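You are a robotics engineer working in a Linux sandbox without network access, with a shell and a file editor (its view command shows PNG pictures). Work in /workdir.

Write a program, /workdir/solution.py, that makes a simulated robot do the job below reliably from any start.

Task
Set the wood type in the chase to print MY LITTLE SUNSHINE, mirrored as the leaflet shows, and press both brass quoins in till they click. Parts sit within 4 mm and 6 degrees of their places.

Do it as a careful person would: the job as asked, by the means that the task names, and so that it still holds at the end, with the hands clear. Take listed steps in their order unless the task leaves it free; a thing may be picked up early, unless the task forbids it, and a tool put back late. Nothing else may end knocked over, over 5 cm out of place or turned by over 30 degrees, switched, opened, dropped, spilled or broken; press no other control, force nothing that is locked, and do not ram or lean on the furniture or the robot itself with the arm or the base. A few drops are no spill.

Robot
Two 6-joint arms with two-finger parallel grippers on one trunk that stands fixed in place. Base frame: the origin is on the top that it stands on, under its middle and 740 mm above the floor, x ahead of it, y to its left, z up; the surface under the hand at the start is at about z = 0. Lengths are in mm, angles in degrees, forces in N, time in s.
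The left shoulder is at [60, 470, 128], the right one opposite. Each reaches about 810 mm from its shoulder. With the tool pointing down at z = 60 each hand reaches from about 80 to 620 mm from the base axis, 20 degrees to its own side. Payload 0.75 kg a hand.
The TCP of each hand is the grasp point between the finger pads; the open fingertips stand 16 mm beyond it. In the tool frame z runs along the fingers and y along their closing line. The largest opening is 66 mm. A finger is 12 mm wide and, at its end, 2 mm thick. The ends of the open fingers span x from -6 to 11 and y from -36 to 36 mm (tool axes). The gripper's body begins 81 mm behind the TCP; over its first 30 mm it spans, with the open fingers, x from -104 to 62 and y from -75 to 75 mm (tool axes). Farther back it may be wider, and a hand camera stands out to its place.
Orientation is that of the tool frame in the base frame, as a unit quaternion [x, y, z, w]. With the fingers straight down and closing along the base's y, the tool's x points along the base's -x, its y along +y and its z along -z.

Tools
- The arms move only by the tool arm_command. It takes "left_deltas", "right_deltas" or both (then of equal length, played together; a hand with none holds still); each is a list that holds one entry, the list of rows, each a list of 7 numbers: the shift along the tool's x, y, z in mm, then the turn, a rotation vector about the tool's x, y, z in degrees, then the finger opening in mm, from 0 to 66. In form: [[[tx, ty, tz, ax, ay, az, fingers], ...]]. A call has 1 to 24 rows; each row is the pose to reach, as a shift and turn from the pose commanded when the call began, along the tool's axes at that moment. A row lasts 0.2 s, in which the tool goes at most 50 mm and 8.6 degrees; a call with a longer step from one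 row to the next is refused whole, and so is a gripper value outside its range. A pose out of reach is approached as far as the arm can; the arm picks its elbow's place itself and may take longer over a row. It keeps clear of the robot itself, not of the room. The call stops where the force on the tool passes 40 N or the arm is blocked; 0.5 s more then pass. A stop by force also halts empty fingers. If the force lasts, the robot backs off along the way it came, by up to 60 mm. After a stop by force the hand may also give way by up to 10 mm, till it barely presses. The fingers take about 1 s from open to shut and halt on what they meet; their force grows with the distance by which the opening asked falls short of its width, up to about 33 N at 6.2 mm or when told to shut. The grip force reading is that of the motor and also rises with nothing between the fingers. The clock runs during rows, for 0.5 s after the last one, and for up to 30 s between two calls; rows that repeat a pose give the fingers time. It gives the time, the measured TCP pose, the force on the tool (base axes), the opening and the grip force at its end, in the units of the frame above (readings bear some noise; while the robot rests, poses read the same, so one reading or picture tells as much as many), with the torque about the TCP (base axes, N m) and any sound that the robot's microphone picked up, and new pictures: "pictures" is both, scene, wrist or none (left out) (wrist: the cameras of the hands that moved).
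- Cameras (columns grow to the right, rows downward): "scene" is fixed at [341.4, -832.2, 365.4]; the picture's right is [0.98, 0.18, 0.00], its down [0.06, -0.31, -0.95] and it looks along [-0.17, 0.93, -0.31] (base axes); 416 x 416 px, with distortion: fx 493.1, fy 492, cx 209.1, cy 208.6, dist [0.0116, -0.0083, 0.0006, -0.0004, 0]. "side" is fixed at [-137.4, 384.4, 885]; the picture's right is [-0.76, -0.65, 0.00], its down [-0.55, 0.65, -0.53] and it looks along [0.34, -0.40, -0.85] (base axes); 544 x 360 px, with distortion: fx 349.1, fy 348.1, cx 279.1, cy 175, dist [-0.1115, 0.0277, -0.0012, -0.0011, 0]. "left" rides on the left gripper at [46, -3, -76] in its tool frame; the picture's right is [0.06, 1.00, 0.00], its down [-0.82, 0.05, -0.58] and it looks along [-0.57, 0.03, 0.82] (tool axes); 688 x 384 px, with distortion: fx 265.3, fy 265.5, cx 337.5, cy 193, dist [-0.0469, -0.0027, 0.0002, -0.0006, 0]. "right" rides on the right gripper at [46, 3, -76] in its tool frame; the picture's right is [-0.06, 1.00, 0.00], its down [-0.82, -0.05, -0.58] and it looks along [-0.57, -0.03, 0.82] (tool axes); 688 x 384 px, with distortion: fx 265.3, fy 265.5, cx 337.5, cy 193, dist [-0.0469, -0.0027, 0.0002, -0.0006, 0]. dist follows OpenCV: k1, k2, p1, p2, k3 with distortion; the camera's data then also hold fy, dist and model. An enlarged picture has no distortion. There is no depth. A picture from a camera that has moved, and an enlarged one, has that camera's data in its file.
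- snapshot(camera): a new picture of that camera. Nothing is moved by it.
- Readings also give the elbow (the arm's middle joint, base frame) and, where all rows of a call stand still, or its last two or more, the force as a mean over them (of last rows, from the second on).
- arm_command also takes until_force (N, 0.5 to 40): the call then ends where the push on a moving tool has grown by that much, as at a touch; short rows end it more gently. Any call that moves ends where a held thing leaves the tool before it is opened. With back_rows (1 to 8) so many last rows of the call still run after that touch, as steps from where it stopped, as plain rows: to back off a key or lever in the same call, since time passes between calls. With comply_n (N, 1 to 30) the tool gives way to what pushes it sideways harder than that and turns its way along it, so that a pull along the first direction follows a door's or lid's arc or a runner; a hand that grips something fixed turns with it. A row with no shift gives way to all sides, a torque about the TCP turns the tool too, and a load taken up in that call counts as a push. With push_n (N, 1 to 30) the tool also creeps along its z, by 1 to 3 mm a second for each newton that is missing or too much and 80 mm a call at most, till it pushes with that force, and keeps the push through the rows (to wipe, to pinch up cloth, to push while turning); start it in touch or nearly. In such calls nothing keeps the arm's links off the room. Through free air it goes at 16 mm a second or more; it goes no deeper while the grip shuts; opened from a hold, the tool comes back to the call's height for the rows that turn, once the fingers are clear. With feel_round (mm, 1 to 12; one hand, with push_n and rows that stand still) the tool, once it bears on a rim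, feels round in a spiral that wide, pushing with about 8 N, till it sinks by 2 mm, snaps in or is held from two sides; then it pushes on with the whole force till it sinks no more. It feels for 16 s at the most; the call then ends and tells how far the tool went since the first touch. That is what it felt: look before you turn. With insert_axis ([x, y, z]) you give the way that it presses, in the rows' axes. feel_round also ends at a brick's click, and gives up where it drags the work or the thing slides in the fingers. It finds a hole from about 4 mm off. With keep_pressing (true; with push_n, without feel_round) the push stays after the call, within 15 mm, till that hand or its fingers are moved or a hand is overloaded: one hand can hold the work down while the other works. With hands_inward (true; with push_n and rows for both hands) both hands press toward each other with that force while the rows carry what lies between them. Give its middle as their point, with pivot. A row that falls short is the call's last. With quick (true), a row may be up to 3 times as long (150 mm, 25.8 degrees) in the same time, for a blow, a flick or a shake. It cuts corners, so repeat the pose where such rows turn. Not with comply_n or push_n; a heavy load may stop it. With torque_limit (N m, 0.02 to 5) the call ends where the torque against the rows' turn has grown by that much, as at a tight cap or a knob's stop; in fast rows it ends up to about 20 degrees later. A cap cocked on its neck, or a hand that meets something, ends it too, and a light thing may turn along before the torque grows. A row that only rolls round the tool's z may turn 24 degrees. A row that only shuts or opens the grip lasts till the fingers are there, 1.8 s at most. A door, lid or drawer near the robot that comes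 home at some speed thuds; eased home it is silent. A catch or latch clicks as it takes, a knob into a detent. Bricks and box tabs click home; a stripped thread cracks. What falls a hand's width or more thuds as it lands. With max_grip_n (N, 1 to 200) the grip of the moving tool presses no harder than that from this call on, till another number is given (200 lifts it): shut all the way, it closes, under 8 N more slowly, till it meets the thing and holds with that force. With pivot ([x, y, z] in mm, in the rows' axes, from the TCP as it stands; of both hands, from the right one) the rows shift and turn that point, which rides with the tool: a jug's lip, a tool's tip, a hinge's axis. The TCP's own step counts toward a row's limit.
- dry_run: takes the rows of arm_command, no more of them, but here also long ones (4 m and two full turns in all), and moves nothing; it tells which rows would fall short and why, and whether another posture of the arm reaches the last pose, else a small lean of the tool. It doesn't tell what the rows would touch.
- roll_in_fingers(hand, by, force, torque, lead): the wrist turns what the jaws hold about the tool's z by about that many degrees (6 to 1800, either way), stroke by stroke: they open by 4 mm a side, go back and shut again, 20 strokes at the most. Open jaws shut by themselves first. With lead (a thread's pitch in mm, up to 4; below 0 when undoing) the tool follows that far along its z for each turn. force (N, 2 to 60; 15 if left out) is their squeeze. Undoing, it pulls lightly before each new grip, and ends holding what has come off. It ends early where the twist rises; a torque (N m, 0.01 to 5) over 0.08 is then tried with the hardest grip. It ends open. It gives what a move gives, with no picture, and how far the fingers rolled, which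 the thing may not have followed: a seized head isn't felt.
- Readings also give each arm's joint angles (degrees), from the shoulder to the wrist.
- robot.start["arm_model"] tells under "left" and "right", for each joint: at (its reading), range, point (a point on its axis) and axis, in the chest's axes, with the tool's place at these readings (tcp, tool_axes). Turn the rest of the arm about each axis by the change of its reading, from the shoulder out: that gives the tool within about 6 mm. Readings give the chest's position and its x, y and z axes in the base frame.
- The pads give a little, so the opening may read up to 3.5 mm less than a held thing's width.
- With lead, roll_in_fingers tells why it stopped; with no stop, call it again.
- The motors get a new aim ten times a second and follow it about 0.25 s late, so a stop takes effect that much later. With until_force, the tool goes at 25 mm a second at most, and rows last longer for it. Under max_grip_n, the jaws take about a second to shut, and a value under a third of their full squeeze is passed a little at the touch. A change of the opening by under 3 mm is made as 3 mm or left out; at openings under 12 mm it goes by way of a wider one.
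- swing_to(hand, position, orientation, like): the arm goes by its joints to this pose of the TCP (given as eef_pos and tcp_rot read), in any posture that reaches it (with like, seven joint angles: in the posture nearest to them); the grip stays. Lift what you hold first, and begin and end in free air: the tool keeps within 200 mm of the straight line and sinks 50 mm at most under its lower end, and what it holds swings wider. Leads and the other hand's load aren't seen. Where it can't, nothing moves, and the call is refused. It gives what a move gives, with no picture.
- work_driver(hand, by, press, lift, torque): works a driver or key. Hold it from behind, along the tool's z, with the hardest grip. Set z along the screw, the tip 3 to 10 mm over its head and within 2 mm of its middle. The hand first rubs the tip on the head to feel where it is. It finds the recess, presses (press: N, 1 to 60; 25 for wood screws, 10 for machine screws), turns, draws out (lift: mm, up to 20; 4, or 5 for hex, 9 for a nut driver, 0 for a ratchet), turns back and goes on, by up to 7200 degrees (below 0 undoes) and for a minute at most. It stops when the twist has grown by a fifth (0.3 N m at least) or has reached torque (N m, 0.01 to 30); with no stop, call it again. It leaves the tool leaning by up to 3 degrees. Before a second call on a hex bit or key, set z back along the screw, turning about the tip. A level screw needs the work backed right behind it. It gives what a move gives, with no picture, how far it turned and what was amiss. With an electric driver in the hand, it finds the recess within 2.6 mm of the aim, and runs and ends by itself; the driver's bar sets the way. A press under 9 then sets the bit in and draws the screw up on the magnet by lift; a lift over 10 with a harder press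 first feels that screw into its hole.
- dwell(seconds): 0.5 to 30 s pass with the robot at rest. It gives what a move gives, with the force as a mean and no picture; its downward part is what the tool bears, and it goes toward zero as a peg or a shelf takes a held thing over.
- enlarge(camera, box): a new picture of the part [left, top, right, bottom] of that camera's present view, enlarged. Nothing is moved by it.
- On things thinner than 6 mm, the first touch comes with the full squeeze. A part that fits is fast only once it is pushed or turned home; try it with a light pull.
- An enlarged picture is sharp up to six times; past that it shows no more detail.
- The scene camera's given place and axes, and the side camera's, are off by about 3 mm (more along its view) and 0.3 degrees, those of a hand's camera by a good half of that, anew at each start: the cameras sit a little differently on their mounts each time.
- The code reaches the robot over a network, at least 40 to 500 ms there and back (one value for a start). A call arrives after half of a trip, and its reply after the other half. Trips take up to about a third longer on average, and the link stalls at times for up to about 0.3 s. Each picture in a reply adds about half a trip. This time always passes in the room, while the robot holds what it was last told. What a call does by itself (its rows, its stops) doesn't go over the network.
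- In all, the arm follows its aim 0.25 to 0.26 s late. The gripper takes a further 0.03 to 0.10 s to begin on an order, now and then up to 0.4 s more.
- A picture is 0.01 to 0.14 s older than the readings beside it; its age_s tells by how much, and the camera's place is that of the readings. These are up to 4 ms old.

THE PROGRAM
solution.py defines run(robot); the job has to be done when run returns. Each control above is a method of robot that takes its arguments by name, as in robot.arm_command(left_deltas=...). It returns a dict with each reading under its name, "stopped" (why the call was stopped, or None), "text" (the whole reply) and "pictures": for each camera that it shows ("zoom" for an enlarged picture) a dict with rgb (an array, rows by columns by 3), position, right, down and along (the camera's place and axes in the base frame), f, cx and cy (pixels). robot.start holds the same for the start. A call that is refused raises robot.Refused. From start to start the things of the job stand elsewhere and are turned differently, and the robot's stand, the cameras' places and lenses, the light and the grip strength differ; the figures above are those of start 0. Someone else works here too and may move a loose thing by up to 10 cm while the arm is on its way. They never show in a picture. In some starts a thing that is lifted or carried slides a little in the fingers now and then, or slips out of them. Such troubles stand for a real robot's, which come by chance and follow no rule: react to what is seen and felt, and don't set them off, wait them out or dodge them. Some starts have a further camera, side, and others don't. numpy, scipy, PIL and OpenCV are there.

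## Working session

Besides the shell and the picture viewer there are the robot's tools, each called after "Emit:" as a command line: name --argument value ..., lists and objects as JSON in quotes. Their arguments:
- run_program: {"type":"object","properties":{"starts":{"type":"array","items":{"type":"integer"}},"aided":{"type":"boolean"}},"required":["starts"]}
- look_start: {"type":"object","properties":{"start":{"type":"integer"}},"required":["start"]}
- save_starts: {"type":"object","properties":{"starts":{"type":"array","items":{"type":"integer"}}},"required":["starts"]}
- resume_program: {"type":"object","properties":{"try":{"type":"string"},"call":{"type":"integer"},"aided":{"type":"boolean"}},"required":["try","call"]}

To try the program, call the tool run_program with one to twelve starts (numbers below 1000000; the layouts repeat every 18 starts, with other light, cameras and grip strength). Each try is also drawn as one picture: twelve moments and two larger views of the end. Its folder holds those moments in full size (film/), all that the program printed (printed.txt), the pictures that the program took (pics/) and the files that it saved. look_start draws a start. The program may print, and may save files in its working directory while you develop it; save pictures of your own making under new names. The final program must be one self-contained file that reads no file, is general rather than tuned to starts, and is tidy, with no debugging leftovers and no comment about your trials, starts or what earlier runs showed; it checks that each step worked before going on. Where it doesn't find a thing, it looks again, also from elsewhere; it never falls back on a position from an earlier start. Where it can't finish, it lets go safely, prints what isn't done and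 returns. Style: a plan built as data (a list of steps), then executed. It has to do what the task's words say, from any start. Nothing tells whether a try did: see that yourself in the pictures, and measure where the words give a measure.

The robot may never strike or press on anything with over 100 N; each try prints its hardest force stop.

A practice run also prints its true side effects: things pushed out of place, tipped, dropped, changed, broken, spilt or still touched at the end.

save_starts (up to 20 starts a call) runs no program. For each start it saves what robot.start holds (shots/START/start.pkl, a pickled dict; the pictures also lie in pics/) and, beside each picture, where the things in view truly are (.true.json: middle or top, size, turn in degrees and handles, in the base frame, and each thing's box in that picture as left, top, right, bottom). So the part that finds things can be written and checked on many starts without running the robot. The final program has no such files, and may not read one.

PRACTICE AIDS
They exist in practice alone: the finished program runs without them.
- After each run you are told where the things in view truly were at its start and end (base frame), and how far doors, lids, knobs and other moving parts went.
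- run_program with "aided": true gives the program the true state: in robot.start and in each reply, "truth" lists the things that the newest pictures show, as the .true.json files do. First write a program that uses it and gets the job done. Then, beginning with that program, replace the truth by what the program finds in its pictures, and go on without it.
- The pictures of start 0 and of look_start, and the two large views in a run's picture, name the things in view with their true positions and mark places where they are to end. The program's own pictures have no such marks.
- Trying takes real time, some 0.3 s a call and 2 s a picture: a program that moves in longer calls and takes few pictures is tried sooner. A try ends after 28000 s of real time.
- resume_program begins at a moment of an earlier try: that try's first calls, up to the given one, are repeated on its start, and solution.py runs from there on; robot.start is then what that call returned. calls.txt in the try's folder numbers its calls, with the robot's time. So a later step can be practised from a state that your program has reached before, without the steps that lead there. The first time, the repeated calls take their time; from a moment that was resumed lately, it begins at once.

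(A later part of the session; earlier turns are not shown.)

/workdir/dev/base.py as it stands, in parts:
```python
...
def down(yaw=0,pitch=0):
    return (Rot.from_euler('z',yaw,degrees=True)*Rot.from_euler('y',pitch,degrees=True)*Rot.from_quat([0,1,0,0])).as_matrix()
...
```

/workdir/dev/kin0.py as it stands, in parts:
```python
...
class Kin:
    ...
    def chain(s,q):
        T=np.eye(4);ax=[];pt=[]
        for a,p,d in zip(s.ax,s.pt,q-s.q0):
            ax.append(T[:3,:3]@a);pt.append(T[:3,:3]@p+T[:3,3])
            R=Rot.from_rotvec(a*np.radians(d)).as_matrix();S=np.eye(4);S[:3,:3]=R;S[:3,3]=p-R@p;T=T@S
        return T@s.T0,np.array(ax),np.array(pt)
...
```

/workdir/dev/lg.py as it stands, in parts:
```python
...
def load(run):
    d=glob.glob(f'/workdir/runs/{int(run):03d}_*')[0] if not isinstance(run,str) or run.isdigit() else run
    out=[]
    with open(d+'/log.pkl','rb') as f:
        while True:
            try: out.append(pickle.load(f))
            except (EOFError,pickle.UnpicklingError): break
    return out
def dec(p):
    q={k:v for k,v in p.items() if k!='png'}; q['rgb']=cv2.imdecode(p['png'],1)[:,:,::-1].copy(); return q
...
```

View /workdir/dev/a.png

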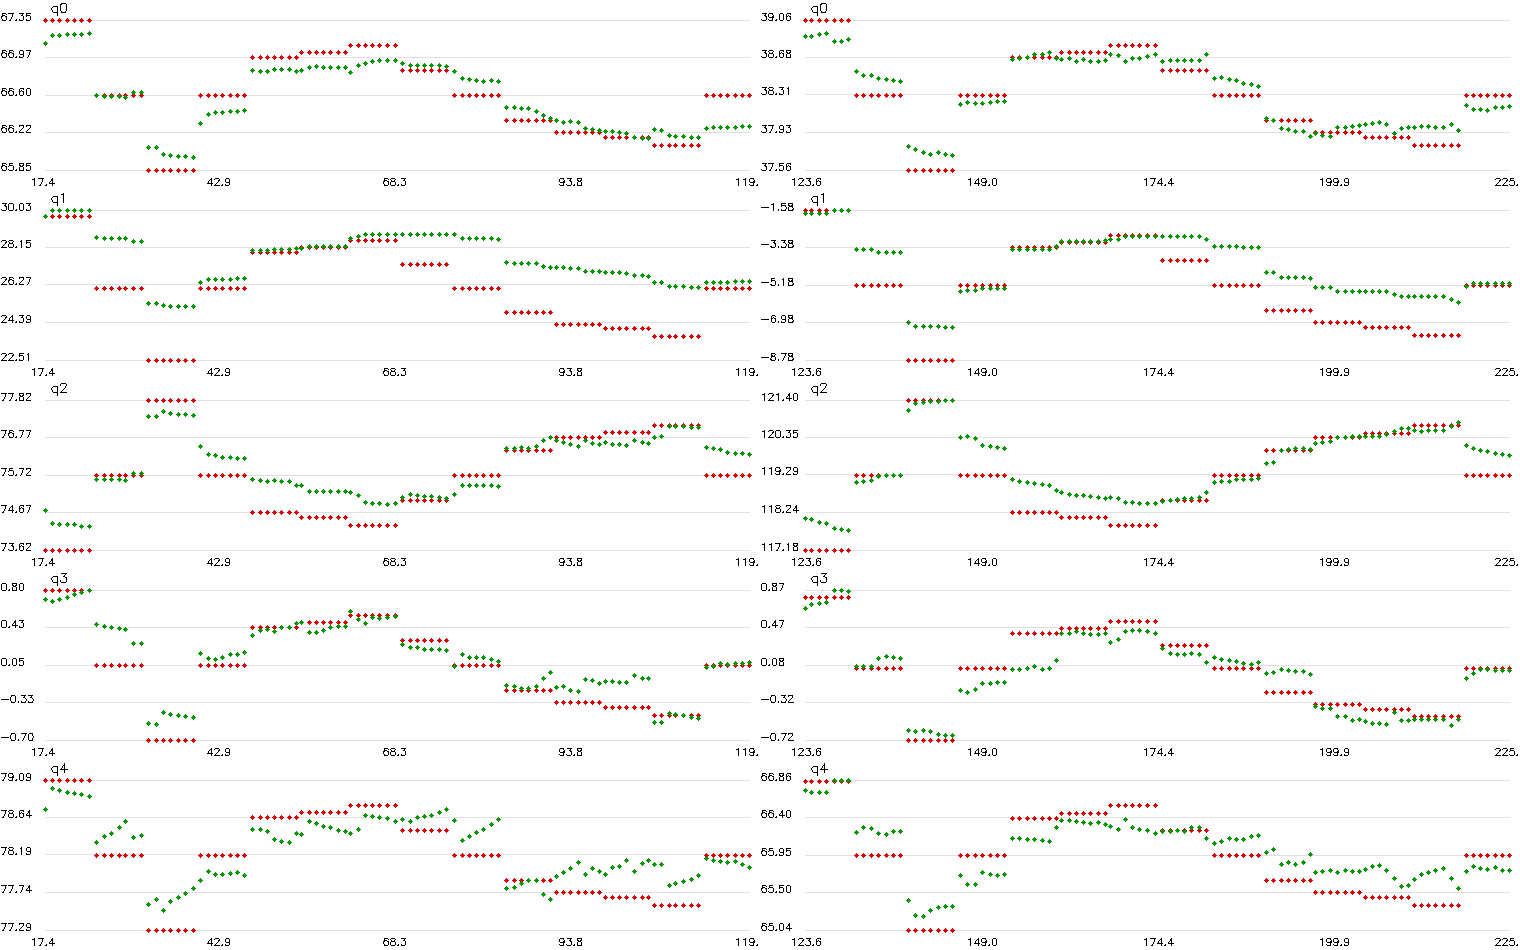

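View /workdir/dev/b.png

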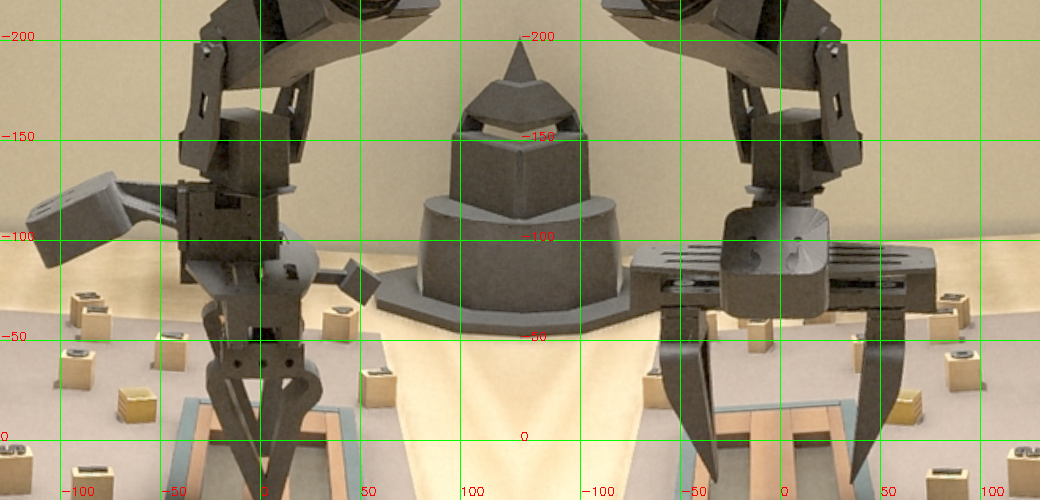

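```bash
cd /workdir/dev; cat > t9.py <<'E'
from lg import *;from kin0 import *
L=load('/workdir/runs/007_start7')
S=[e for e in L if isinstance(e['tag'],tuple) and e['name']!='swing_to']
for e in S[49:84]:
    r=e['r'];print(e['name'][:3],r['t'],r['right_eef_pos'],r['right_joint angles'],r['right_ft_force'])
print(S[50]['r']['text'][:200])
# the idle arm
print(np.array([e['r']['left_eef_pos'] for e in S[:190]])[::12])
E
python3 t9.py
```

```text
arm 69.1 [247.0, -28.6, 90.7] [66.9, 28.8, 0.0, 75.1, 0.3, 78.6, 66.9] [6.1, 16.0, 3.4]
dwe 70.2 [247.1, -29.0, 90.3] [66.9, 28.8, 0.0, 75.2, 0.3, 78.6, 66.9] [-0.7, -1.2, -3.3]
dwe 71.2 [247.1, -29.0, 90.5] [66.9, 28.8, 0.0, 75.1, 0.3, 78.6, 66.9] [-1.4, -0.8, -2.7]
dwe 72.3 [247.2, -29.0, 90.6] [66.9, 28.8, 0.0, 75.1, 0.3, 78.6, 66.9] [-0.5, -0.4, -2.8]
dwe 73.3 [247.2, -29.0, 90.7] [66.9, 28.8, 0.0, 75.1, 0.3, 78.6, 66.9] [0.1, -0.1, -2.7]
dwe 74.4 [247.2, -29.0, 90.9] [66.9, 28.8, 0.0, 75.1, 0.3, 78.6, 66.9] [0.3, -0.4, -2.3]
dwe 75.5 [247.3, -29.0, 91.0] [66.9, 28.8, 0.0, 75.1, 0.3, 78.7, 66.9] [0.9, 2.0, -1.8]
arm 76.6 [248.3, -29.5, 90.5] [66.8, 28.7, 0.0, 75.2, 0.2, 78.5, 66.9] [6.6, 17.2, -0.6]
dwe 77.7 [248.3, -29.7, 90.6] [66.8, 28.7, 0.0, 75.3, 0.2, 78.5, 66.9] [6.9, 17.2, 0.0]
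dwe 78.7 [248.4, -29.9, 90.7] [66.8, 28.7, 0.0, 75.3, 0.2, 78.5, 66.9] [6.1, 15.2, -1.2]
dwe 79.8 [248.4, -30.1, 90.7] [66.8, 28.6, 0.0, 75.3, 0.2, 78.6, 66.8] [5.4, 15.3, 0.3]
dwe 80.8 [248.4, -30.3, 90.8] [66.7, 28.6, 0.0, 75.4, 0.2, 78.6, 66.8] [5.9, 15.0, -0.6]
dwe 81.9 [248.4, -30.4, 90.9] [66.7, 28.6, 0.0, 75.4, 0.2, 78.6, 66.8] [6.4, 13.6, -0.8]
dwe 83.0 [248.5, -30.6, 91.1] [66.7, 28.5, 0.0, 75.4, 0.2, 78.6, 66.8] [5.2, 12.6, -0.9]
arm 84.1 [250.6, -33.0, 95.6] [66.5, 27.5, 0.0, 76.3, -0.1, 77.9, 66.6] [9.0, 21.6, 1.0]
dwe 85.2 [250.6, -33.2, 95.7] [66.5, 27.4, 0.0, 76.4, -0.1, 77.8, 66.6] [7.9, 19.9, 1.4]
dwe 86.3 [250.6, -33.4, 95.8] [66.5, 27.4, 0.0, 76.5, -0.1, 77.8, 66.6] [7.1, 18.5, 0.7]
dwe 87.3 [250.6, -33.5, 95.9] [66.5, 27.3, 0.0, 76.5, -0.1, 77.8, 66.6] [6.5, 17.9, 0.4]
dwe 88.4 [250.7, -33.8, 95.8] [66.4, 27.3, 0.0, 76.6, -0.1, 77.8, 66.6] [5.9, 16.3, -0.2]
dwe 89.5 [250.7, -33.9, 95.9] [66.4, 27.3, 0.0, 76.6, -0.1, 77.7, 66.6] [5.8, 15.8, -0.4]
dwe 90.5 [250.7, -34.0, 96.1] [66.4, 27.2, 0.0, 76.6, -0.1, 77.7, 66.6] [5.8, 14.9, 0.2]
arm 91.3 [251.1, -34.8, 96.6] [66.4, 27.2, 0.0, 76.6, -0.1, 78.0, 66.5] [2.5, 7.3, -5.4]
dwe 92.3 [251.2, -34.8, 97.0] [66.3, 27.1, 0.0, 76.6, -0.1, 78.0, 66.5] [3.0, 6.9, -5.5]
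dwe 93.4 [251.3, -34.8, 97.3] [66.3, 27.1, 0.0, 76.6, -0.2, 78.0, 66.5] [2.8, 7.7, -5.7]
dwe 94.5 [251.4, -34.8, 97.7] [66.3, 27.1, 0.0, 76.6, -0.2, 78.0, 66.5] [2.1, 7.4, -5.5]
dwe 95.5 [251.4, -34.9, 98.2] [66.3, 27.0, 0.0, 76.6, -0.2, 78.0, 66.5] [3.1, 8.6, -5.3]
dwe 96.6 [251.5, -34.9, 98.6] [66.3, 27.0, 0.0, 76.5, -0.2, 78.0, 66.5] [3.3, 7.7, -4.0]
dwe 97.6 [251.8, -34.7, 98.7] [66.3, 27.0, 0.0, 76.5, -0.2, 78.0, 66.5] [2.9, 6.6, -3.7]
arm 98.4 [251.8, -34.8, 98.9] [66.3, 26.9, 0.0, 76.5, -0.2, 78.0, 66.4] [4.2, 13.5, -3.3]
dwe 99.4 [251.8, -34.9, 99.2] [66.3, 26.9, 0.0, 76.6, -0.2, 78.1, 66.4] [4.6, 12.0, -4.8]
dwe 100.5 [251.9, -35.0, 99.3] [66.3, 26.9, 0.0, 76.6, -0.2, 78.1, 66.4] [4.6, 12.3, -2.5]
dwe 101.5 [251.9, -35.1, 99.6] [66.3, 26.8, 0.0, 76.6, -0.2, 78.1, 66.4] [4.0, 11.6, -3.3]
dwe 102.6 [251.9, -35.2, 99.8] [66.3, 26.8, 0.0, 76.6, -0.2, 78.1, 66.4] [4.2, 11.7, -3.9]
dwe 103.7 [252.0, -35.4, 100.2] [66.3, 26.8, 0.0, 76.6, -0.2, 78.1, 66.4] [4.1, 11.2, -3.6]
dwe 104.7 [252.0, -35.4, 100.4] [66.3, 26.7, 0.0, 76.6, -0.2, 78.1, 66.4] [3.9, 10.6, -4.0]
t: 70.2
left_eef_pos: [249.9, 359.6, 246.1]
left_tcp_rot: [0.0, 1.0, 0.003, -0.005]
left_ft_force: [0.9, -0.4, 0.7]
left_mean force: [0.96, -0.84, -0.09]
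left_torque: [0.01, 0.01, 0.01]
left_grip_widt
[[250.5 358.9 245. ]
 [250.5 359.3 245.3]
 [250.3 359.4 245.6]
 [249.9 359.5 245.8]
 [249.9 359.5 246. ]
 [249.8 359.6 246.2]
 [249.7 359.6 246.3]
 [249.8 359.7 246.4]
 [249.8 359.7 246.5]
 [249.7 359.7 246.6]
 [249.7 359.7 246.6]
 [249.7 359.7 246.6]
 [249.7 359.7 246.6]
 [249.7 359.7 246.7]
 [249.7 359.7 246.7]
 [249.7 359.7 246.7]]
```

```bash
mkdir -p /workdir/src; cd /workdir/src; cat > a_geometry.py <<'E'


# ======================================================================================
# Geometry: lengths in mm, angles in degrees, poses as 4 x 4 matrices
# ======================================================================================

X, Y, Z = np.eye(3)


def unit(v):
    return v / (np.linalg.norm(v, axis=-1, keepdims=True) + 1e-12)


def rot(vector):
    """The rotation matrix of a rotation vector."""
    return cv2.Rodrigues(np.radians(np.asarray(vector, float)))[0]


def rotvec(R):
    return Rotation.from_matrix(R).as_rotvec(degrees=True)


def pose(p=(0, 0, 0), R=None):
    T = np.eye(4)
    T[:3, 3] = p
    if R is not None:
        T[:3, :3] = R
    return T


def screw(x):
    """The pose of six numbers: a shift and a rotation vector."""
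    return pose(x[:3], rot(x[3:6]))


def unscrew(T):
    return np.r_[T[:3, 3], rotvec(T[:3, :3])]


def inv(T):
    return pose(-T[:3, :3].T @ T[:3, 3], T[:3, :3].T)


def carry(T, points):
    """Points of the frame T, told in its parent frame."""
    return np.asarray(points, float) @ T[:3, :3].T + T[:3, 3]


def shifted(T, offset):
    return pose(offset) @ T


def angle(a, b):
    return np.degrees(np.arccos(np.clip(unit(a) @ unit(b), -1, 1)))


def turn_onto(a, b):
    """The smallest rotation that takes the direction a to b."""
    return rot(unit(np.cross(a, b)) * angle(a, b))


def hand_down(yaw, pitch=0):
    """Tool axes with the fingers down. The camera looks toward yaw, and steeper by pitch."""
    return rot(Z * yaw) @ rot(Y * (180 + pitch))


def grid(xs, ys, z):
    return np.stack(np.meshgrid(xs, ys, [float(z)], indexing="ij"), -1)[:, :, 0]


def slope(function, x, step=0.01):
    """The value of a function and its Jacobian."""
    value = function(x)
    return value, np.stack([(function(x + step * e) - value) / step for e in np.eye(len(x))], 1)


def box_distance(T, half, points):
    """The signed distance of points from a box."""
    d = np.abs(carry(inv(T), points)) - half
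    return np.linalg.norm(np.maximum(d, 0), axis=-1) + np.minimum(d.max(-1), 0)


def box_hides(T, half, eye, points):
    """Which of the points lie behind a box, seen from the eye."""
    start = carry(inv(T), eye)
    way = carry(inv(T), points) - start + 1e-9
    a, b = (-half - start) / way, (half - start) / way
    enter, leave = np.minimum(a, b).max(-1), np.maximum(a, b).min(-1)
    return (enter < leave) & (enter < 1) & (leave > 0)


class Chain:
    """The kinematics of one arm, in the terms of its joint readings."""

    JOINTS = [0, 1, 3, 4, 5, 6]

    def __init__(self, start, side):
        model = start["arm_model"][side]
        chest = pose(start["chest position"], np.array(start["chest axes"]).T)
        self.at = np.array(model["at"])[self.JOINTS]
        self.range = np.array(model["range"])[self.JOINTS]
        self.axes = unit(np.array(model["axis"])[self.JOINTS] @ chest[:3, :3].T)
        self.points = carry(chest, np.array(model["point"])[self.JOINTS])
        tool = Rotation.from_matrix(chest[:3, :3] @ np.array(model["tool_axes"]).T).as_matrix()
        self.tool = pose(carry(chest, model["tcp"]), tool)
        self.shoulder = self.points[1]
        self.wrist = carry(inv(self.tool), self.points[4])
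        self.span = np.linalg.norm(np.diff(self.points[[1, 2, 4]], axis=0), axis=1).sum()

    def frames(self, q):
        """The tool's pose, and each joint's axis and a point on it."""
        R, p, axes, points = np.eye(3), np.zeros(3), [], []
        for axis, point, turn in zip(self.axes, self.points, q - self.at):
            axes.append(R @ axis)
            points.append(R @ point + p)
            R = R @ rot(axis * turn)
            p = points[-1] - R @ point
        return pose(p, R) @ self.tool, np.array(axes), np.array(points)

    def forward(self, q):
        return self.frames(q)[0]

    def jacobian(self, q):
        T, axes, points = self.frames(q)
        return T, np.vstack([np.radians(np.cross(axes, T[:3, 3] - points).T), axes.T])

    def refine(self, T, q):
        """The joints near q that give the pose T, or None."""
        for _ in range(25):
            now, J = self.jacobian(q)
            error = np.r_[T[:3, 3] - now[:3, 3], rotvec(T[:3, :3] @ now[:3, :3].T)]
            if np.abs(error).max() < 0.002:
                return q
            step = np.linalg.solve(J.T @ J + 1e-4 * np.eye(6), J.T @ error)
            q = q + step * min(1, 25 / np.abs(step).max())
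        return None

    def solve(self, T):
        """The joints that give the pose T with the elbow up and the wrist bent down, or None."""
        way = carry(T, self.wrist) - self.shoulder
        if np.linalg.norm(way) > self.span - 2:
            return None
        was = self.points[4] - self.shoulder
        swing = np.degrees(np.arctan2(way[1], way[0]) - np.arctan2(was[1], was[0]))
        q = np.array([self.at[0] + self.axes[0, 2] * swing, 0, 90, 0, 80, 0])
        now, axes, _ = self.frames(q)
        across = (turn_onto(T[:3, 2], now[:3, 2]) @ T[:3, 0]) @ now[:3, :3]
        q[5] = np.degrees(np.arctan2(across[1], across[0])) * np.sign(axes[5] @ now[:3, 2])
        q = self.refine(T, q)
        return None if q is None else (q + 180) % 360 - 180
E
cat > b_view.py <<'E'


# ======================================================================================
# Pictures
# ======================================================================================

# The outline of a finger as the hand camera sees it: tool x, distance behind the pad, tool z.
FINGER_OUTLINE = [(-16, 0, -56), (-2, 0, 16), (8.3, 0, 16), (8.3, 2, 16), (24, 2, -45)]
KNUCKLE_SLOPE = -0.65


class View:
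    """A picture with its camera's pose. For a hand camera also its mount and the opening."""

    def __init__(self, picture):
        self.rgb = picture["rgb"]
        axes = np.array([picture["right"], picture["down"], picture["along"]]).T
        self.reported = pose(picture["position"], Rotation.from_matrix(axes).as_matrix())
        self.T = self.reported
        self.f = np.array([picture["f"], picture.get("fy", picture["f"])], float)
        self.centre = np.array([picture["cx"], picture["cy"]], float)
        self.dist = np.array(picture.get("dist", np.zeros(5)), float)
        self.size = np.array(self.rgb.shape[1::-1])
        self.mount = self.opening = self.joints = None
        self.blockers = []

    @property
    def eye(self):
        return self.T[:3, 3]

    @property
    def tool(self):
        return self.T @ inv(self.mount)

    @cached_property
    def smooth(self):
        return cv2.GaussianBlur(self.rgb.astype(np.float32), (0, 0), 0.8)

    @cached_property
    def tones(self):
        """Brightness, redness and yellowness on a log scale; a shadow changes only the first."""
        r, g, b = cv2.split(np.log(self.smooth + 6))
        return cv2.merge([(r + g + b) / 3, r - g, g - b])

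    def project(self, points):
        local = (np.asarray(points, float) - self.eye) @ self.T[:3, :3]
        xy = local[..., :2] / np.maximum(local[..., 2:], 1e-3)
        if self.dist.any():
            k1, k2, p1, p2, k3 = self.dist
            x, y = xy[..., 0], xy[..., 1]
            rr = np.minimum(x * x + y * y, 3.5)
            gain = 1 + rr * (k1 + rr * (k2 + rr * k3))
            xy = np.stack([x * gain + 2 * p1 * x * y + p2 * (rr + 2 * x * x),
                           y * gain + 2 * p2 * x * y + p1 * (rr + 2 * y * y)], -1)
        return xy * self.f + self.centre

    def on_level(self, pixel, z):
        """The point at the height z that a pixel shows."""
        matrix = np.array([[self.f[0], 0, self.centre[0]], [0, self.f[1], self.centre[1]], [0, 0, 1]])
        xy = cv2.undistortPoints(np.array(pixel, float).reshape(1, 1, 2), matrix, self.dist).ravel()
        ray = self.T[:3, :3] @ np.r_[xy, 1]
        return self.eye + ray * (z - self.eye[2]) / ray[2]

    def scale(self, points):
        """Pixels per mm at the points."""
        return self.f[0] / np.maximum((np.asarray(points) - self.eye) @ self.T[:3, 2], 1)

    def shows(self, points, margin=0.015):
        """Which points are in the picture and hidden neither by the fingers nor by a blocker."""
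        pixels = self.project(points)
        seen = (pixels > 3).all(-1) & (pixels < self.size - 4).all(-1)
        seen &= (np.asarray(points) - self.eye) @ self.T[:3, 2] > 20
        if self.mount is not None:
            seen &= ~behind_fingers(self.mount[:3, 3], self.opening, carry(inv(self.tool), points), margin)
        for T, half in self.blockers:
            seen &= ~box_hides(T, half, self.eye, points)
        return seen


def behind_fingers(eye, opening, points, margin):
    """Which points (tool frame) the fingers hide from the hand camera at eye."""
    ray = points - eye
    depth = np.maximum(ray[..., 2], 1e-3)
    a, b = ray[..., 0] / depth, ray[..., 1] / depth
    hidden = np.zeros(a.shape, bool)
    for side in (-1, 1):
        corners = [np.array([x - eye[0], opening / 2 + y - side * eye[1]]) / (z - eye[2])
                   for x, y, z in FINGER_OUTLINE]
        within = []
        for p, q in zip(corners, corners[1:]):
            along = unit(q - p)
            within.append(along[0] * (side * b - p[1]) - along[1] * (a - p[0]) > -margin)
        hidden |= within[0] & ((within[1] & within[2] & within[3]) | (a < KNUCKLE_SLOPE + margin))
    return hidden


def sample(image, pixels):
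    """The image's values at an array of pixel places."""
    flat = pixels.reshape(len(pixels), -1, 2).astype(np.float32)
    values = cv2.remap(image, flat[..., 0], flat[..., 1], cv2.INTER_LINEAR, borderMode=cv2.BORDER_REPLICATE)
    return values.reshape(pixels.shape[:-1] + image.shape[2:])


def find_edges(view, points, tangents, outward, reach, strength):
    """Looks for an edge up to reach mm beside each point of a model's outline.

    strength turns the change of the tones per pixel, going outward, into a score.
    Gives the pixels found, the directions searched and the scores."""
    pixels = view.project(points)
    along = unit(view.project(points + 0.5 * tangents) - pixels)
    across = np.stack([-along[:, 1], along[:, 0]], -1)
    across *= np.where(((view.project(points + 0.5 * outward) - pixels) * across).sum(1) < 0, -1, 1)[:, None]
    scale = view.scale(points)
    strip = np.linspace(-0.8, 0.8, 5)[:, None] * (scale[:, None] * along)[:, None, None]

    def profiles(image, middles, offsets):
        places = (middles[:, None] + offsets[..., None] * across[:, None])[:, :, None] + strip
        return np.gradient(sample(image, places).mean(2), axis=1)

    steps = np.linspace(-1, 1, 41)
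    span = np.maximum(reach * scale, 2.5)[:, None]
    scores = strength(profiles(view.tones, pixels, span * steps) / (span[..., None] / 20))
    best = (scores * (1 - 0.3 * steps ** 2)).argmax(1)
    found = pixels + across * span * steps[best, None]
    score = scores[np.arange(len(best)), best] * (best > 0) * (best < 40)
    if reach < 2:
        near = np.linspace(-3, 3, 25)[None]
        change = (profiles(view.smooth, found, near) ** 2).sum(-1) + 1e-9
        weight = np.maximum(change / change.max(1, keepdims=True) - 0.4, 0)
        found = found + across * ((weight * near).sum(1) / weight.sum(1))[:, None]
    return found, across, score


def adjust(misfit, x, spread, weights, tolerance):
    """Robust least squares for x, held toward zero by its spread. Gives x and its information."""
    prior = np.diag(1 / np.square(spread))
    for _ in range(3):
        r, J = slope(misfit, x)
        for _ in range(2):
            w = weights / (1 + (r / tolerance / 1.5) ** 2) / tolerance ** 2
            information = J.T @ (J * w[:, None])
            step = -np.linalg.solve(information + prior, J.T @ (w * r) + prior @ x)
            x, r = x + step, r + J @ step
    return x, information
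E
cat > c_chase.py <<'E'


# ======================================================================================
# The chase: finding it in a picture, and using it as the gauge for both arms
# ======================================================================================

Sighting = namedtuple("Sighting", "T information share count")


def chase_outline(eye, fine):
    """Points on the chase's edges, with tangents, outward directions and the change of tone there."""
    rows = []

    def add(axis, at, low, high, outward, redder, wall=0.0, z=0.0):
        facing = (eye[axis] - at) * outward
        tone = (0, redder, 0)
        if wall and facing > 0:
            if not fine:
                z -= wall
            elif facing / eye[2] * wall < 1:
                return
            else:
                tone = (-0.4, 0, 0)
        for t in np.arange(low + 2, high - 1.9, 3):
            point = (at, t, z) if axis == 0 else (t, at, z)
            rows.append((point, (Y, X)[axis], (X, Y)[axis] * outward, tone))

    (wide, long), (inner_wide, inner_long) = CHASE_HALF, CHASE_INNER_HALF
    for s, (middle, end) in zip((1, -1), CHANNELS):
        add(0, s * wide, -long, long, s, 1, FRAME_HEIGHT, FRAME_LIP)
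        add(1, s * long, -wide, wide, s, 1, FRAME_HEIGHT, FRAME_LIP)
        add(0, s * inner_wide, -inner_long, inner_long, s, -1)
        add(0, middle - CHANNEL_HALF, -inner_long, end, 1, -1, CHANNEL_DEPTH)
        add(0, middle + CHANNEL_HALF, -inner_long, end, -1, -1, CHANNEL_DEPTH)
        add(1, end, middle - CHANNEL_HALF, middle + CHANNEL_HALF, -1, -1, CHANNEL_DEPTH)
        add(1, -inner_long, s * 40 - 4, s * 40 + 4, 1, 1)
    add(1, inner_long, -inner_wide, inner_wide, 1, -1)
    add(1, -inner_long, -12, 12, 1, 1)
    return [np.array(column, float) for column in zip(*rows)]


def spot_chase(view):
    """Roughly where the blue-green frame with its brown furniture lies in a picture."""
    xs, ys = np.arange(40, 480, 2.0), np.arange(-300, 300, 2.0)
    points = grid(xs, ys, CHASE_TOP)
    seen = view.shows(points)
    if seen.sum() < 500:
        return None
    red = sample(view.tones, view.project(points))[..., 1]
    red = (np.clip(red - np.median(red[seen]), -0.3, 0.3) * seen).astype(np.float32)
    patch = grid(np.arange(-110, 111, 2), np.arange(-140, 141, 2), 0)
    best, T = -np.inf, None
    for yaw in range(-30, 31, 2):
        x, y, _ = np.moveaxis(patch @ rot(Z * yaw), -1, 0)
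        model = np.zeros(x.shape, np.float32)
        model[(abs(x) < CHASE_HALF[0]) & (abs(y) < CHASE_HALF[1])] = -1
        model[(abs(x) < CHASE_INNER_HALF[0]) & (abs(y) < CHASE_INNER_HALF[1])] = 0.7
        for middle, end in CHANNELS:
            model[(abs(x - middle) < CHANNEL_HALF) & (y > -CHASE_INNER_HALF[1]) & (y < end)] = -0.3
        match = cv2.filter2D(red, -1, model, borderType=cv2.BORDER_CONSTANT)
        if match.max() > best:
            i, j = np.unravel_index(match.argmax(), match.shape)
            best, T = match.max(), pose(points[i, j], rot(Z * yaw))
    return T


def fit_chase(view, guess, reaches=(8, 6, 4, 2.5, 1.5, 1.2), spread=(30, 30, 15, 4, 4, 6)):
    """Fits the chase's edges in a picture, beginning at the guess."""
    x, T = np.zeros(6), guess
    for reach in reaches:
        points, tangents, outward, tone = chase_outline(carry(inv(T), view.eye), reach < 2)
        seen = view.shows(carry(T, points))
        if seen.sum() < 30:
            return None
        points, tone, R = points[seen], tone[seen], T[:3, :3]
        found, across, score = find_edges(view, carry(T, points), tangents[seen] @ R.T, outward[seen] @ R.T,
                                          reach, lambda change: (change * tone[:, None]).sum(-1))
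        scale = view.scale(carry(T, points))
        weights = np.clip(score / 0.03, 0, 1) ** 2

        def misfit(x):
            return ((view.project(carry(guess @ screw(x), points)) - found) * across).sum(1)

        x, information = adjust(misfit, x, spread, weights, np.maximum(0.15 * reach * scale, 0.4))
        T = guess @ screw(x)
    good = (np.abs(misfit(x)) < np.maximum(1, 0.45 * scale)) & (weights > 0.3)
    return Sighting(T, information, good.mean(), good.sum())


class Gauge:
    """Learns the errors of the joint readings and camera mounts from pictures of the chase."""

    # Per arm: six joint offsets, the camera's mount, the arm's foot. Then the chase: x, y, yaw.
    ARM_SPREAD = [1.5, 1, 1, 3, 2, 3] + [1.5] * 3 + [0.25] * 3 + [0.5] * 3 + [0.05] * 3
    SPREAD = np.array(ARM_SPREAD * 2 + [30, 30, 5])

    def __init__(self, arms, chase):
        self.arms, self.guess = arms, chase
        self.x = np.zeros(len(self.SPREAD))
        self.records = []

    @property
    def chase(self):
        return self._chase(self.x)

    def _chase(self, x):
        return self.guess @ pose((x[-3], x[-2], 0), rot(Z * x[-1]))

    def _errors(self, x, arm):
        return x[:-3].reshape(2, -1)[self.arms.index(arm)]

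    def add(self, arm, view, sighting):
        root = np.linalg.cholesky(sighting.information / sighting.count + 1e-9 * np.eye(6)).T
        self.records.append((arm, view.joints, inv(view.T) @ sighting.T, root))

    def _misfit(self, x, record):
        arm, joints, seen, root = record
        camera = arm.camera_pose(joints, self._errors(x, arm))
        return root @ unscrew(inv(camera @ seen) @ self._chase(x))

    def solve(self):
        """Updates both arms. Gives each picture's misfit, about in pixels."""
        for _ in range(4):
            A = np.diag(1 / self.SPREAD ** 2)
            b, sizes = A @ self.x, []
            for record in self.records:
                r, J = slope(lambda x: self._misfit(x, record), self.x)
                sizes.append(np.linalg.norm(r))
                w = 8 / (1 + (sizes[-1] / max(1.5, np.median(sizes))) ** 2)
                A, b = A + w * J.T @ J, b + w * J.T @ r
            self.x = self.x - np.linalg.solve(A, b)
        for arm in self.arms:
            arm.errors = self._errors(self.x, arm)
        return np.array([np.linalg.norm(self._misfit(self.x, record)) for record in self.records])
E
cat > 0_head.py <<'E'
"""Sets MY LITTLE SUNSHINE in wood type and locks both rows with the brass quoins."""

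import itertools
from collections import namedtuple
from functools import cached_property

import cv2
import numpy as np
from scipy.spatial.transform import Rotation

# The chase's frame: origin in the middle of the furniture's top, x away from the robot,
# y along the rows toward their quoins.
CHASE_TOP = 17.0
CHASE_HALF, CHASE_INNER_HALF = (53.75, 110.0), (43.85, 100.0)
FRAME_HEIGHT, FRAME_LIP = 9.0, 0.7
CHANNELS = [(24.0, 57.2), (-24.0, 64.2)]        # the middle and the far end of each
CHANNEL_HALF, CHANNEL_DEPTH = 11.45, 8.2
E
cd ../dev; cat > mk.py <<'E'
import glob,sys
src=''.join(open(f).read() for f in sorted(glob.glob('/workdir/src/*.py')))
open('/workdir/dev/sol.py','w').write(src)
E
python3 mk.py; cat > calib.py <<'E'
from lg import *;from sol import *
class A0:
    def __init__(s,start,side):
        s.side=side;s.chain=Chain(start,side);s.errors=np.zeros(18)
        T=pose(start[side+'_eef_pos'],Rotation.from_quat(start[side+'_tcp_rot']).as_matrix())
        p=start['pictures'][side];s.mount0=inv(T)@View(dec(p)).reported
    def camera_pose(s,q,e): return screw(e[12:])@s.chain.forward(q+e[:6])@s.mount0@screw(e[6:12])
    def view(s,p,q,w=66):
        v=View(p);v.joints=s.chain.refine(v.reported@inv(s.mount0),q);v.opening=w;v.mount=s.mount0@screw(s.errors[6:12]);v.T=s.camera_pose(v.joints,s.errors);return v
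def handviews(L,arms):
    last=L[0]['r'];side=None
    for e in L[1:]:
        if 'left_eef_pos' in e['r']: last=e['r']
        if e['name'] in('snapshot','enlarge') and e['kw']['camera'] in arms:
            s=e['kw']['camera'];p=dec(list(e['r']['pictures'].values())[0])
            yield e,arms[s],arms[s].view(p,np.array(last[s+'_joint angles'])[Chain.JOINTS],last[s+'_grip_width'])
if __name__=='__main__':
  out={}
  for run,c in (('005_start7',(250,0)),('005_start10',(250,0)),('005_start4',(300,-50))):
    L=load('/workdir/runs/'+run);arms={s:A0(L[0]['r'],s) for s in('left','right')}
    g=Gauge(list(arms.values()),pose((*c,CHASE_TOP)));recs=[]
    for e,a,v in handviews(L,arms):
        f=fit_chase(v,spot_chase(v))
        if f and f.share>.6 and f.count>150: g.add(a,v,f)
    allr=g.records
    for sub in (6,1):
        g.records=allr[::sub];g.x[:]=0;r=g.solve();g.records=allr;ra=np.array([np.linalg.norm(g._misfit(g.x,k)) for k in allr])
        print(run,len(r),np.percentile(r,[50,90,100]),'all',np.percentile(ra,[50,90,100]),unscrew(g.chase))
        for a in arms.values(): print('   ',a.errors)
    out[run[4:]]={s:a.errors for s,a in arms.items()}
  pickle.dump(out,open('errs.pkl','wb'))
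E
time python3 calib.py
```

```text
005_start7 12 [0.47 0.68 0.87] all [0.7  1.58 5.75] [250.14   1.83  17.     0.     0.     0.15]
    [ 0.28 -0.    0.56 -2.22  0.24 -2.46  1.01  0.22  0.1   0.16  0.37  0.25 -0.01  0.23 -0.34 -0.03  0.01  0.  ]
    [-0.92 -0.17  0.3   2.98 -0.31  1.43 -0.09  0.09 -0.08 -0.03  0.04  0.04  0.01 -0.23 -0.    0.01  0.   -0.  ]
005_start7 71 [0.61 1.07 5.06] all [0.61 1.07 5.06] [248.77   2.15  17.     0.     0.     0.3 ]
    [ 0.46  0.08  0.4  -2.25  0.56 -2.09  1.55  0.85 -0.99  0.17  0.22  0.13 -0.01  0.38 -1.32 -0.08  0.05  0.  ]
    [-0.73 -0.07  0.14  2.97 -0.15  1.49 -0.02  0.39 -0.55 -0.07  0.01  0.02  0.01 -0.38 -0.5   0.06  0.03 -0.  ]
005_start10 12 [0.45 0.86 0.98] all [0.88 1.59 3.72] [251.98   1.67  17.     0.     0.     0.43]
    [ 0.23  0.17  0.28 -0.78 -0.94  2.92  1.32  1.63  3.59  0.1   0.09 -0.   -0.    0.23 -0.38 -0.02  0.01  0.  ]
    [-0.47  0.25 -0.4   1.82 -0.55 -3.53  0.08 -0.5  -0.74 -0.23  0.07  0.02  0.   -0.23 -0.16  0.02  0.01 -0.  ]
005_start10 71 [0.55 1.06 1.74] all [0.55 1.06 1.74] [252.7    0.75  17.     0.     0.     0.05]
    [ 0.25  0.2  -0.1  -0.85 -0.8   2.6   1.29  1.86  3.53  0.19  0.17  0.06 -0.01  0.66 -1.73 -0.08  0.06  0.01]
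    [-0.49  0.17 -0.33  1.78 -0.52 -3.11  0.68  0.12 -1.27 -0.2   0.02 -0.03  0.01 -0.67 -0.67  0.1   0.05 -0.01]
005_start4 12 [0.47 0.8  0.82] all [1.05 2.18 3.38] [302.91 -48.06  17.     0.     0.    -0.03]
    [ 1.28  0.17 -0.18 -3.33 -1.03  0.55 -1.04  0.34 -0.03 -0.09  0.05  0.06 -0.02 -0.09 -0.23 -0.02  0.02 -0.  ]
    [-0.94  0.18 -0.17  2.45 -0.3   0.53  1.4   1.87  2.22 -0.18  0.17  0.09  0.01  0.09 -0.07  0.01  0.02  0.  ]
005_start4 71 [0.56 0.97 1.46] all [0.56 0.97 1.46] [304.54 -49.02  17.     0.     0.    -0.17]
    [ 1.22  0.15 -0.38 -3.42 -0.93  0.37 -1.06  0.56  0.83 -0.13  0.15  0.13 -0.02 -0.53 -1.19 -0.11  0.14 -0.01]
    [-1.17 -0.06 -0.01  2.5  -0.36  0.43  1.5   2.27  2.25 -0.18  0.07  0.01  0.02  0.53 -0.61  0.07  0.09  0.01]
real	0m42.455s
user	0m42.522s
sys	0m0.415s
```

```bash
cd /workdir; ls; ls src dev runs; wc -l src/* dev/*.py; cat src/0_head.py src/a_geometry.py
```

```text
dev
pics
runs
shots
solution.py
src
start0
dev:
a.png
b.png
base.py
c.png
cal.pkl
cal2.pkl
cal3.pkl
calib.py
cam0.py
e1.py
e2.py
e3.py
e4.py
errs.pkl
kin0.py
lg.py
m_scene0.png
m_scene1.png
m_scene2.png
m_side0.png
m_side1.png
m_side2.png
mk.py
mont.py
plot.py
sol.py
t1.py
t2.py
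t3.py
t4.py
t4b.py
t5.py
t6.py
t7.py
t8.py
t9.py
tr.py
vis0.py

runs:
002_start1
003_start7
004_start7
005_start10
005_start4
005_start7
006_start10
006_start7
007_start7

src:
0_head.py
a_geometry.py
b_view.py
c_chase.py
   17 src/0_head.py
  150 src/a_geometry.py
  144 src/b_view.py
  134 src/c_chase.py
   36 dev/base.py
   31 dev/calib.py
   17 dev/cam0.py
   36 dev/e1.py
   32 dev/e2.py
   36 dev/e3.py
   25 dev/e4.py
   31 dev/kin0.py
   22 dev/lg.py
    3 dev/mk.py
   14 dev/mont.py
   12 dev/plot.py
  445 dev/sol.py
   30 dev/t1.py
   25 dev/t2.py
   50 dev/t3.py
   26 dev/t4.py
   26 dev/t4b.py
   16 dev/t5.py
   55 dev/t6.py
   12 dev/t7.py
   22 dev/t8.py
    8 dev/t9.py
   15 dev/tr.py
   90 dev/vis0.py
 1560 total
"""Sets MY LITTLE SUNSHINE in wood type and locks both rows with the brass quoins."""

import itertools
from collections import namedtuple
from functools import cached_property

import cv2
import numpy as np
from scipy.spatial.transform import Rotation

# The chase's frame: origin in the middle of the furniture's top, x away from the robot,
# y along the rows toward their quoins.
CHASE_TOP = 17.0
CHASE_HALF, CHASE_INNER_HALF = (53.75, 110.0), (43.85, 100.0)
FRAME_HEIGHT, FRAME_LIP = 9.0, 0.7
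CHANNELS = [(24.0, 57.2), (-24.0, 64.2)]        # the middle and the far end of each
CHANNEL_HALF, CHANNEL_DEPTH = 11.45, 8.2


# ======================================================================================
# Geometry: lengths in mm, angles in degrees, poses as 4 x 4 matrices
# ======================================================================================

X, Y, Z = np.eye(3)


def unit(v):
    return v / (np.linalg.norm(v, axis=-1, keepdims=True) + 1e-12)


def rot(vector):
    """The rotation matrix of a rotation vector."""
    return cv2.Rodrigues(np.radians(np.asarray(vector, float)))[0]


def rotvec(R):
    return Rotation.from_matrix(R).as_rotvec(degrees=True)


def pose(p=(0, 0, 0), R=None):
    T = np.eye(4)
    T[:3, 3] = p
    if R is not None:
        T[:3, :3] = R
    return T


def screw(x):
    """The pose of six numbers: a shift and a rotation vector."""
    return pose(x[:3], rot(x[3:6]))


def unscrew(T):
    return np.r_[T[:3, 3], rotvec(T[:3, :3])]


def inv(T):
    return pose(-T[:3, :3].T @ T[:3, 3], T[:3, :3].T)


def carry(T, points):
    """Points of the frame T, told in its parent frame."""
    return np.asarray(points, float) @ T[:3, :3].T + T[:3, 3]


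def shifted(T, offset):
    return pose(offset) @ T


def angle(a, b):
    return np.degrees(np.arccos(np.clip(unit(a) @ unit(b), -1, 1)))


def turn_onto(a, b):
    """The smallest rotation that takes the direction a to b."""
    return rot(unit(np.cross(a, b)) * angle(a, b))


def hand_down(yaw, pitch=0):
    """Tool axes with the fingers down. The camera looks toward yaw, and steeper by pitch."""
    return rot(Z * yaw) @ rot(Y * (180 + pitch))


def grid(xs, ys, z):
    return np.stack(np.meshgrid(xs, ys, [float(z)], indexing="ij"), -1)[:, :, 0]


def slope(function, x, step=0.01):
    """The value of a function and its Jacobian."""
    value = function(x)
    return value, np.stack([(function(x + step * e) - value) / step for e in np.eye(len(x))], 1)


def box_distance(T, half, points):
    """The signed distance of points from a box."""
    d = np.abs(carry(inv(T), points)) - half
    return np.linalg.norm(np.maximum(d, 0), axis=-1) + np.minimum(d.max(-1), 0)


def box_hides(T, half, eye, points):
    """Which of the points lie behind a box, seen from the eye."""
    start = carry(inv(T), eye)
    way = carry(inv(T), points) - start + 1e-9
    a, b = (-half - start) / way, (half - start) / way
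    enter, leave = np.minimum(a, b).max(-1), np.maximum(a, b).min(-1)
    return (enter < leave) & (enter < 1) & (leave > 0)


class Chain:
    """The kinematics of one arm, in the terms of its joint readings."""

    JOINTS = [0, 1, 3, 4, 5, 6]

    def __init__(self, start, side):
        model = start["arm_model"][side]
        chest = pose(start["chest position"], np.array(start["chest axes"]).T)
        self.at = np.array(model["at"])[self.JOINTS]
        self.range = np.array(model["range"])[self.JOINTS]
        self.axes = unit(np.array(model["axis"])[self.JOINTS] @ chest[:3, :3].T)
        self.points = carry(chest, np.array(model["point"])[self.JOINTS])
        tool = Rotation.from_matrix(chest[:3, :3] @ np.array(model["tool_axes"]).T).as_matrix()
        self.tool = pose(carry(chest, model["tcp"]), tool)
        self.shoulder = self.points[1]
        self.wrist = carry(inv(self.tool), self.points[4])
        self.span = np.linalg.norm(np.diff(self.points[[1, 2, 4]], axis=0), axis=1).sum()

    def frames(self, q):
        """The tool's pose, and each joint's axis and a point on it."""
        R, p, axes, points = np.eye(3), np.zeros(3), [], []
        for axis, point, turn in zip(self.axes, self.points, q - self.at):
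            axes.append(R @ axis)
            points.append(R @ point + p)
            R = R @ rot(axis * turn)
            p = points[-1] - R @ point
        return pose(p, R) @ self.tool, np.array(axes), np.array(points)

    def forward(self, q):
        return self.frames(q)[0]

    def jacobian(self, q):
        T, axes, points = self.frames(q)
        return T, np.vstack([np.radians(np.cross(axes, T[:3, 3] - points).T), axes.T])

    def refine(self, T, q):
        """The joints near q that give the pose T, or None."""
        for _ in range(25):
            now, J = self.jacobian(q)
            error = np.r_[T[:3, 3] - now[:3, 3], rotvec(T[:3, :3] @ now[:3, :3].T)]
            if np.abs(error).max() < 0.002:
                return q
            step = np.linalg.solve(J.T @ J + 1e-4 * np.eye(6), J.T @ error)
            q = q + step * min(1, 25 / np.abs(step).max())
        return None

    def solve(self, T):
        """The joints that give the pose T with the elbow up and the wrist bent down, or None."""
        way = carry(T, self.wrist) - self.shoulder
        if np.linalg.norm(way) > self.span - 2:
            return None
        was = self.points[4] - self.shoulder
        swing = np.degrees(np.arctan2(way[1], way[0]) - np.arctan2(was[1], was[0]))
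        q = np.array([self.at[0] + self.axes[0, 2] * swing, 0, 90, 0, 80, 0])
        now, axes, _ = self.frames(q)
        across = (turn_onto(T[:3, 2], now[:3, 2]) @ T[:3, 0]) @ now[:3, :3]
        q[5] = np.degrees(np.arctan2(across[1], across[0])) * np.sign(axes[5] @ now[:3, 2])
        q = self.refine(T, q)
        return None if q is None else (q + 180) % 360 - 180
```

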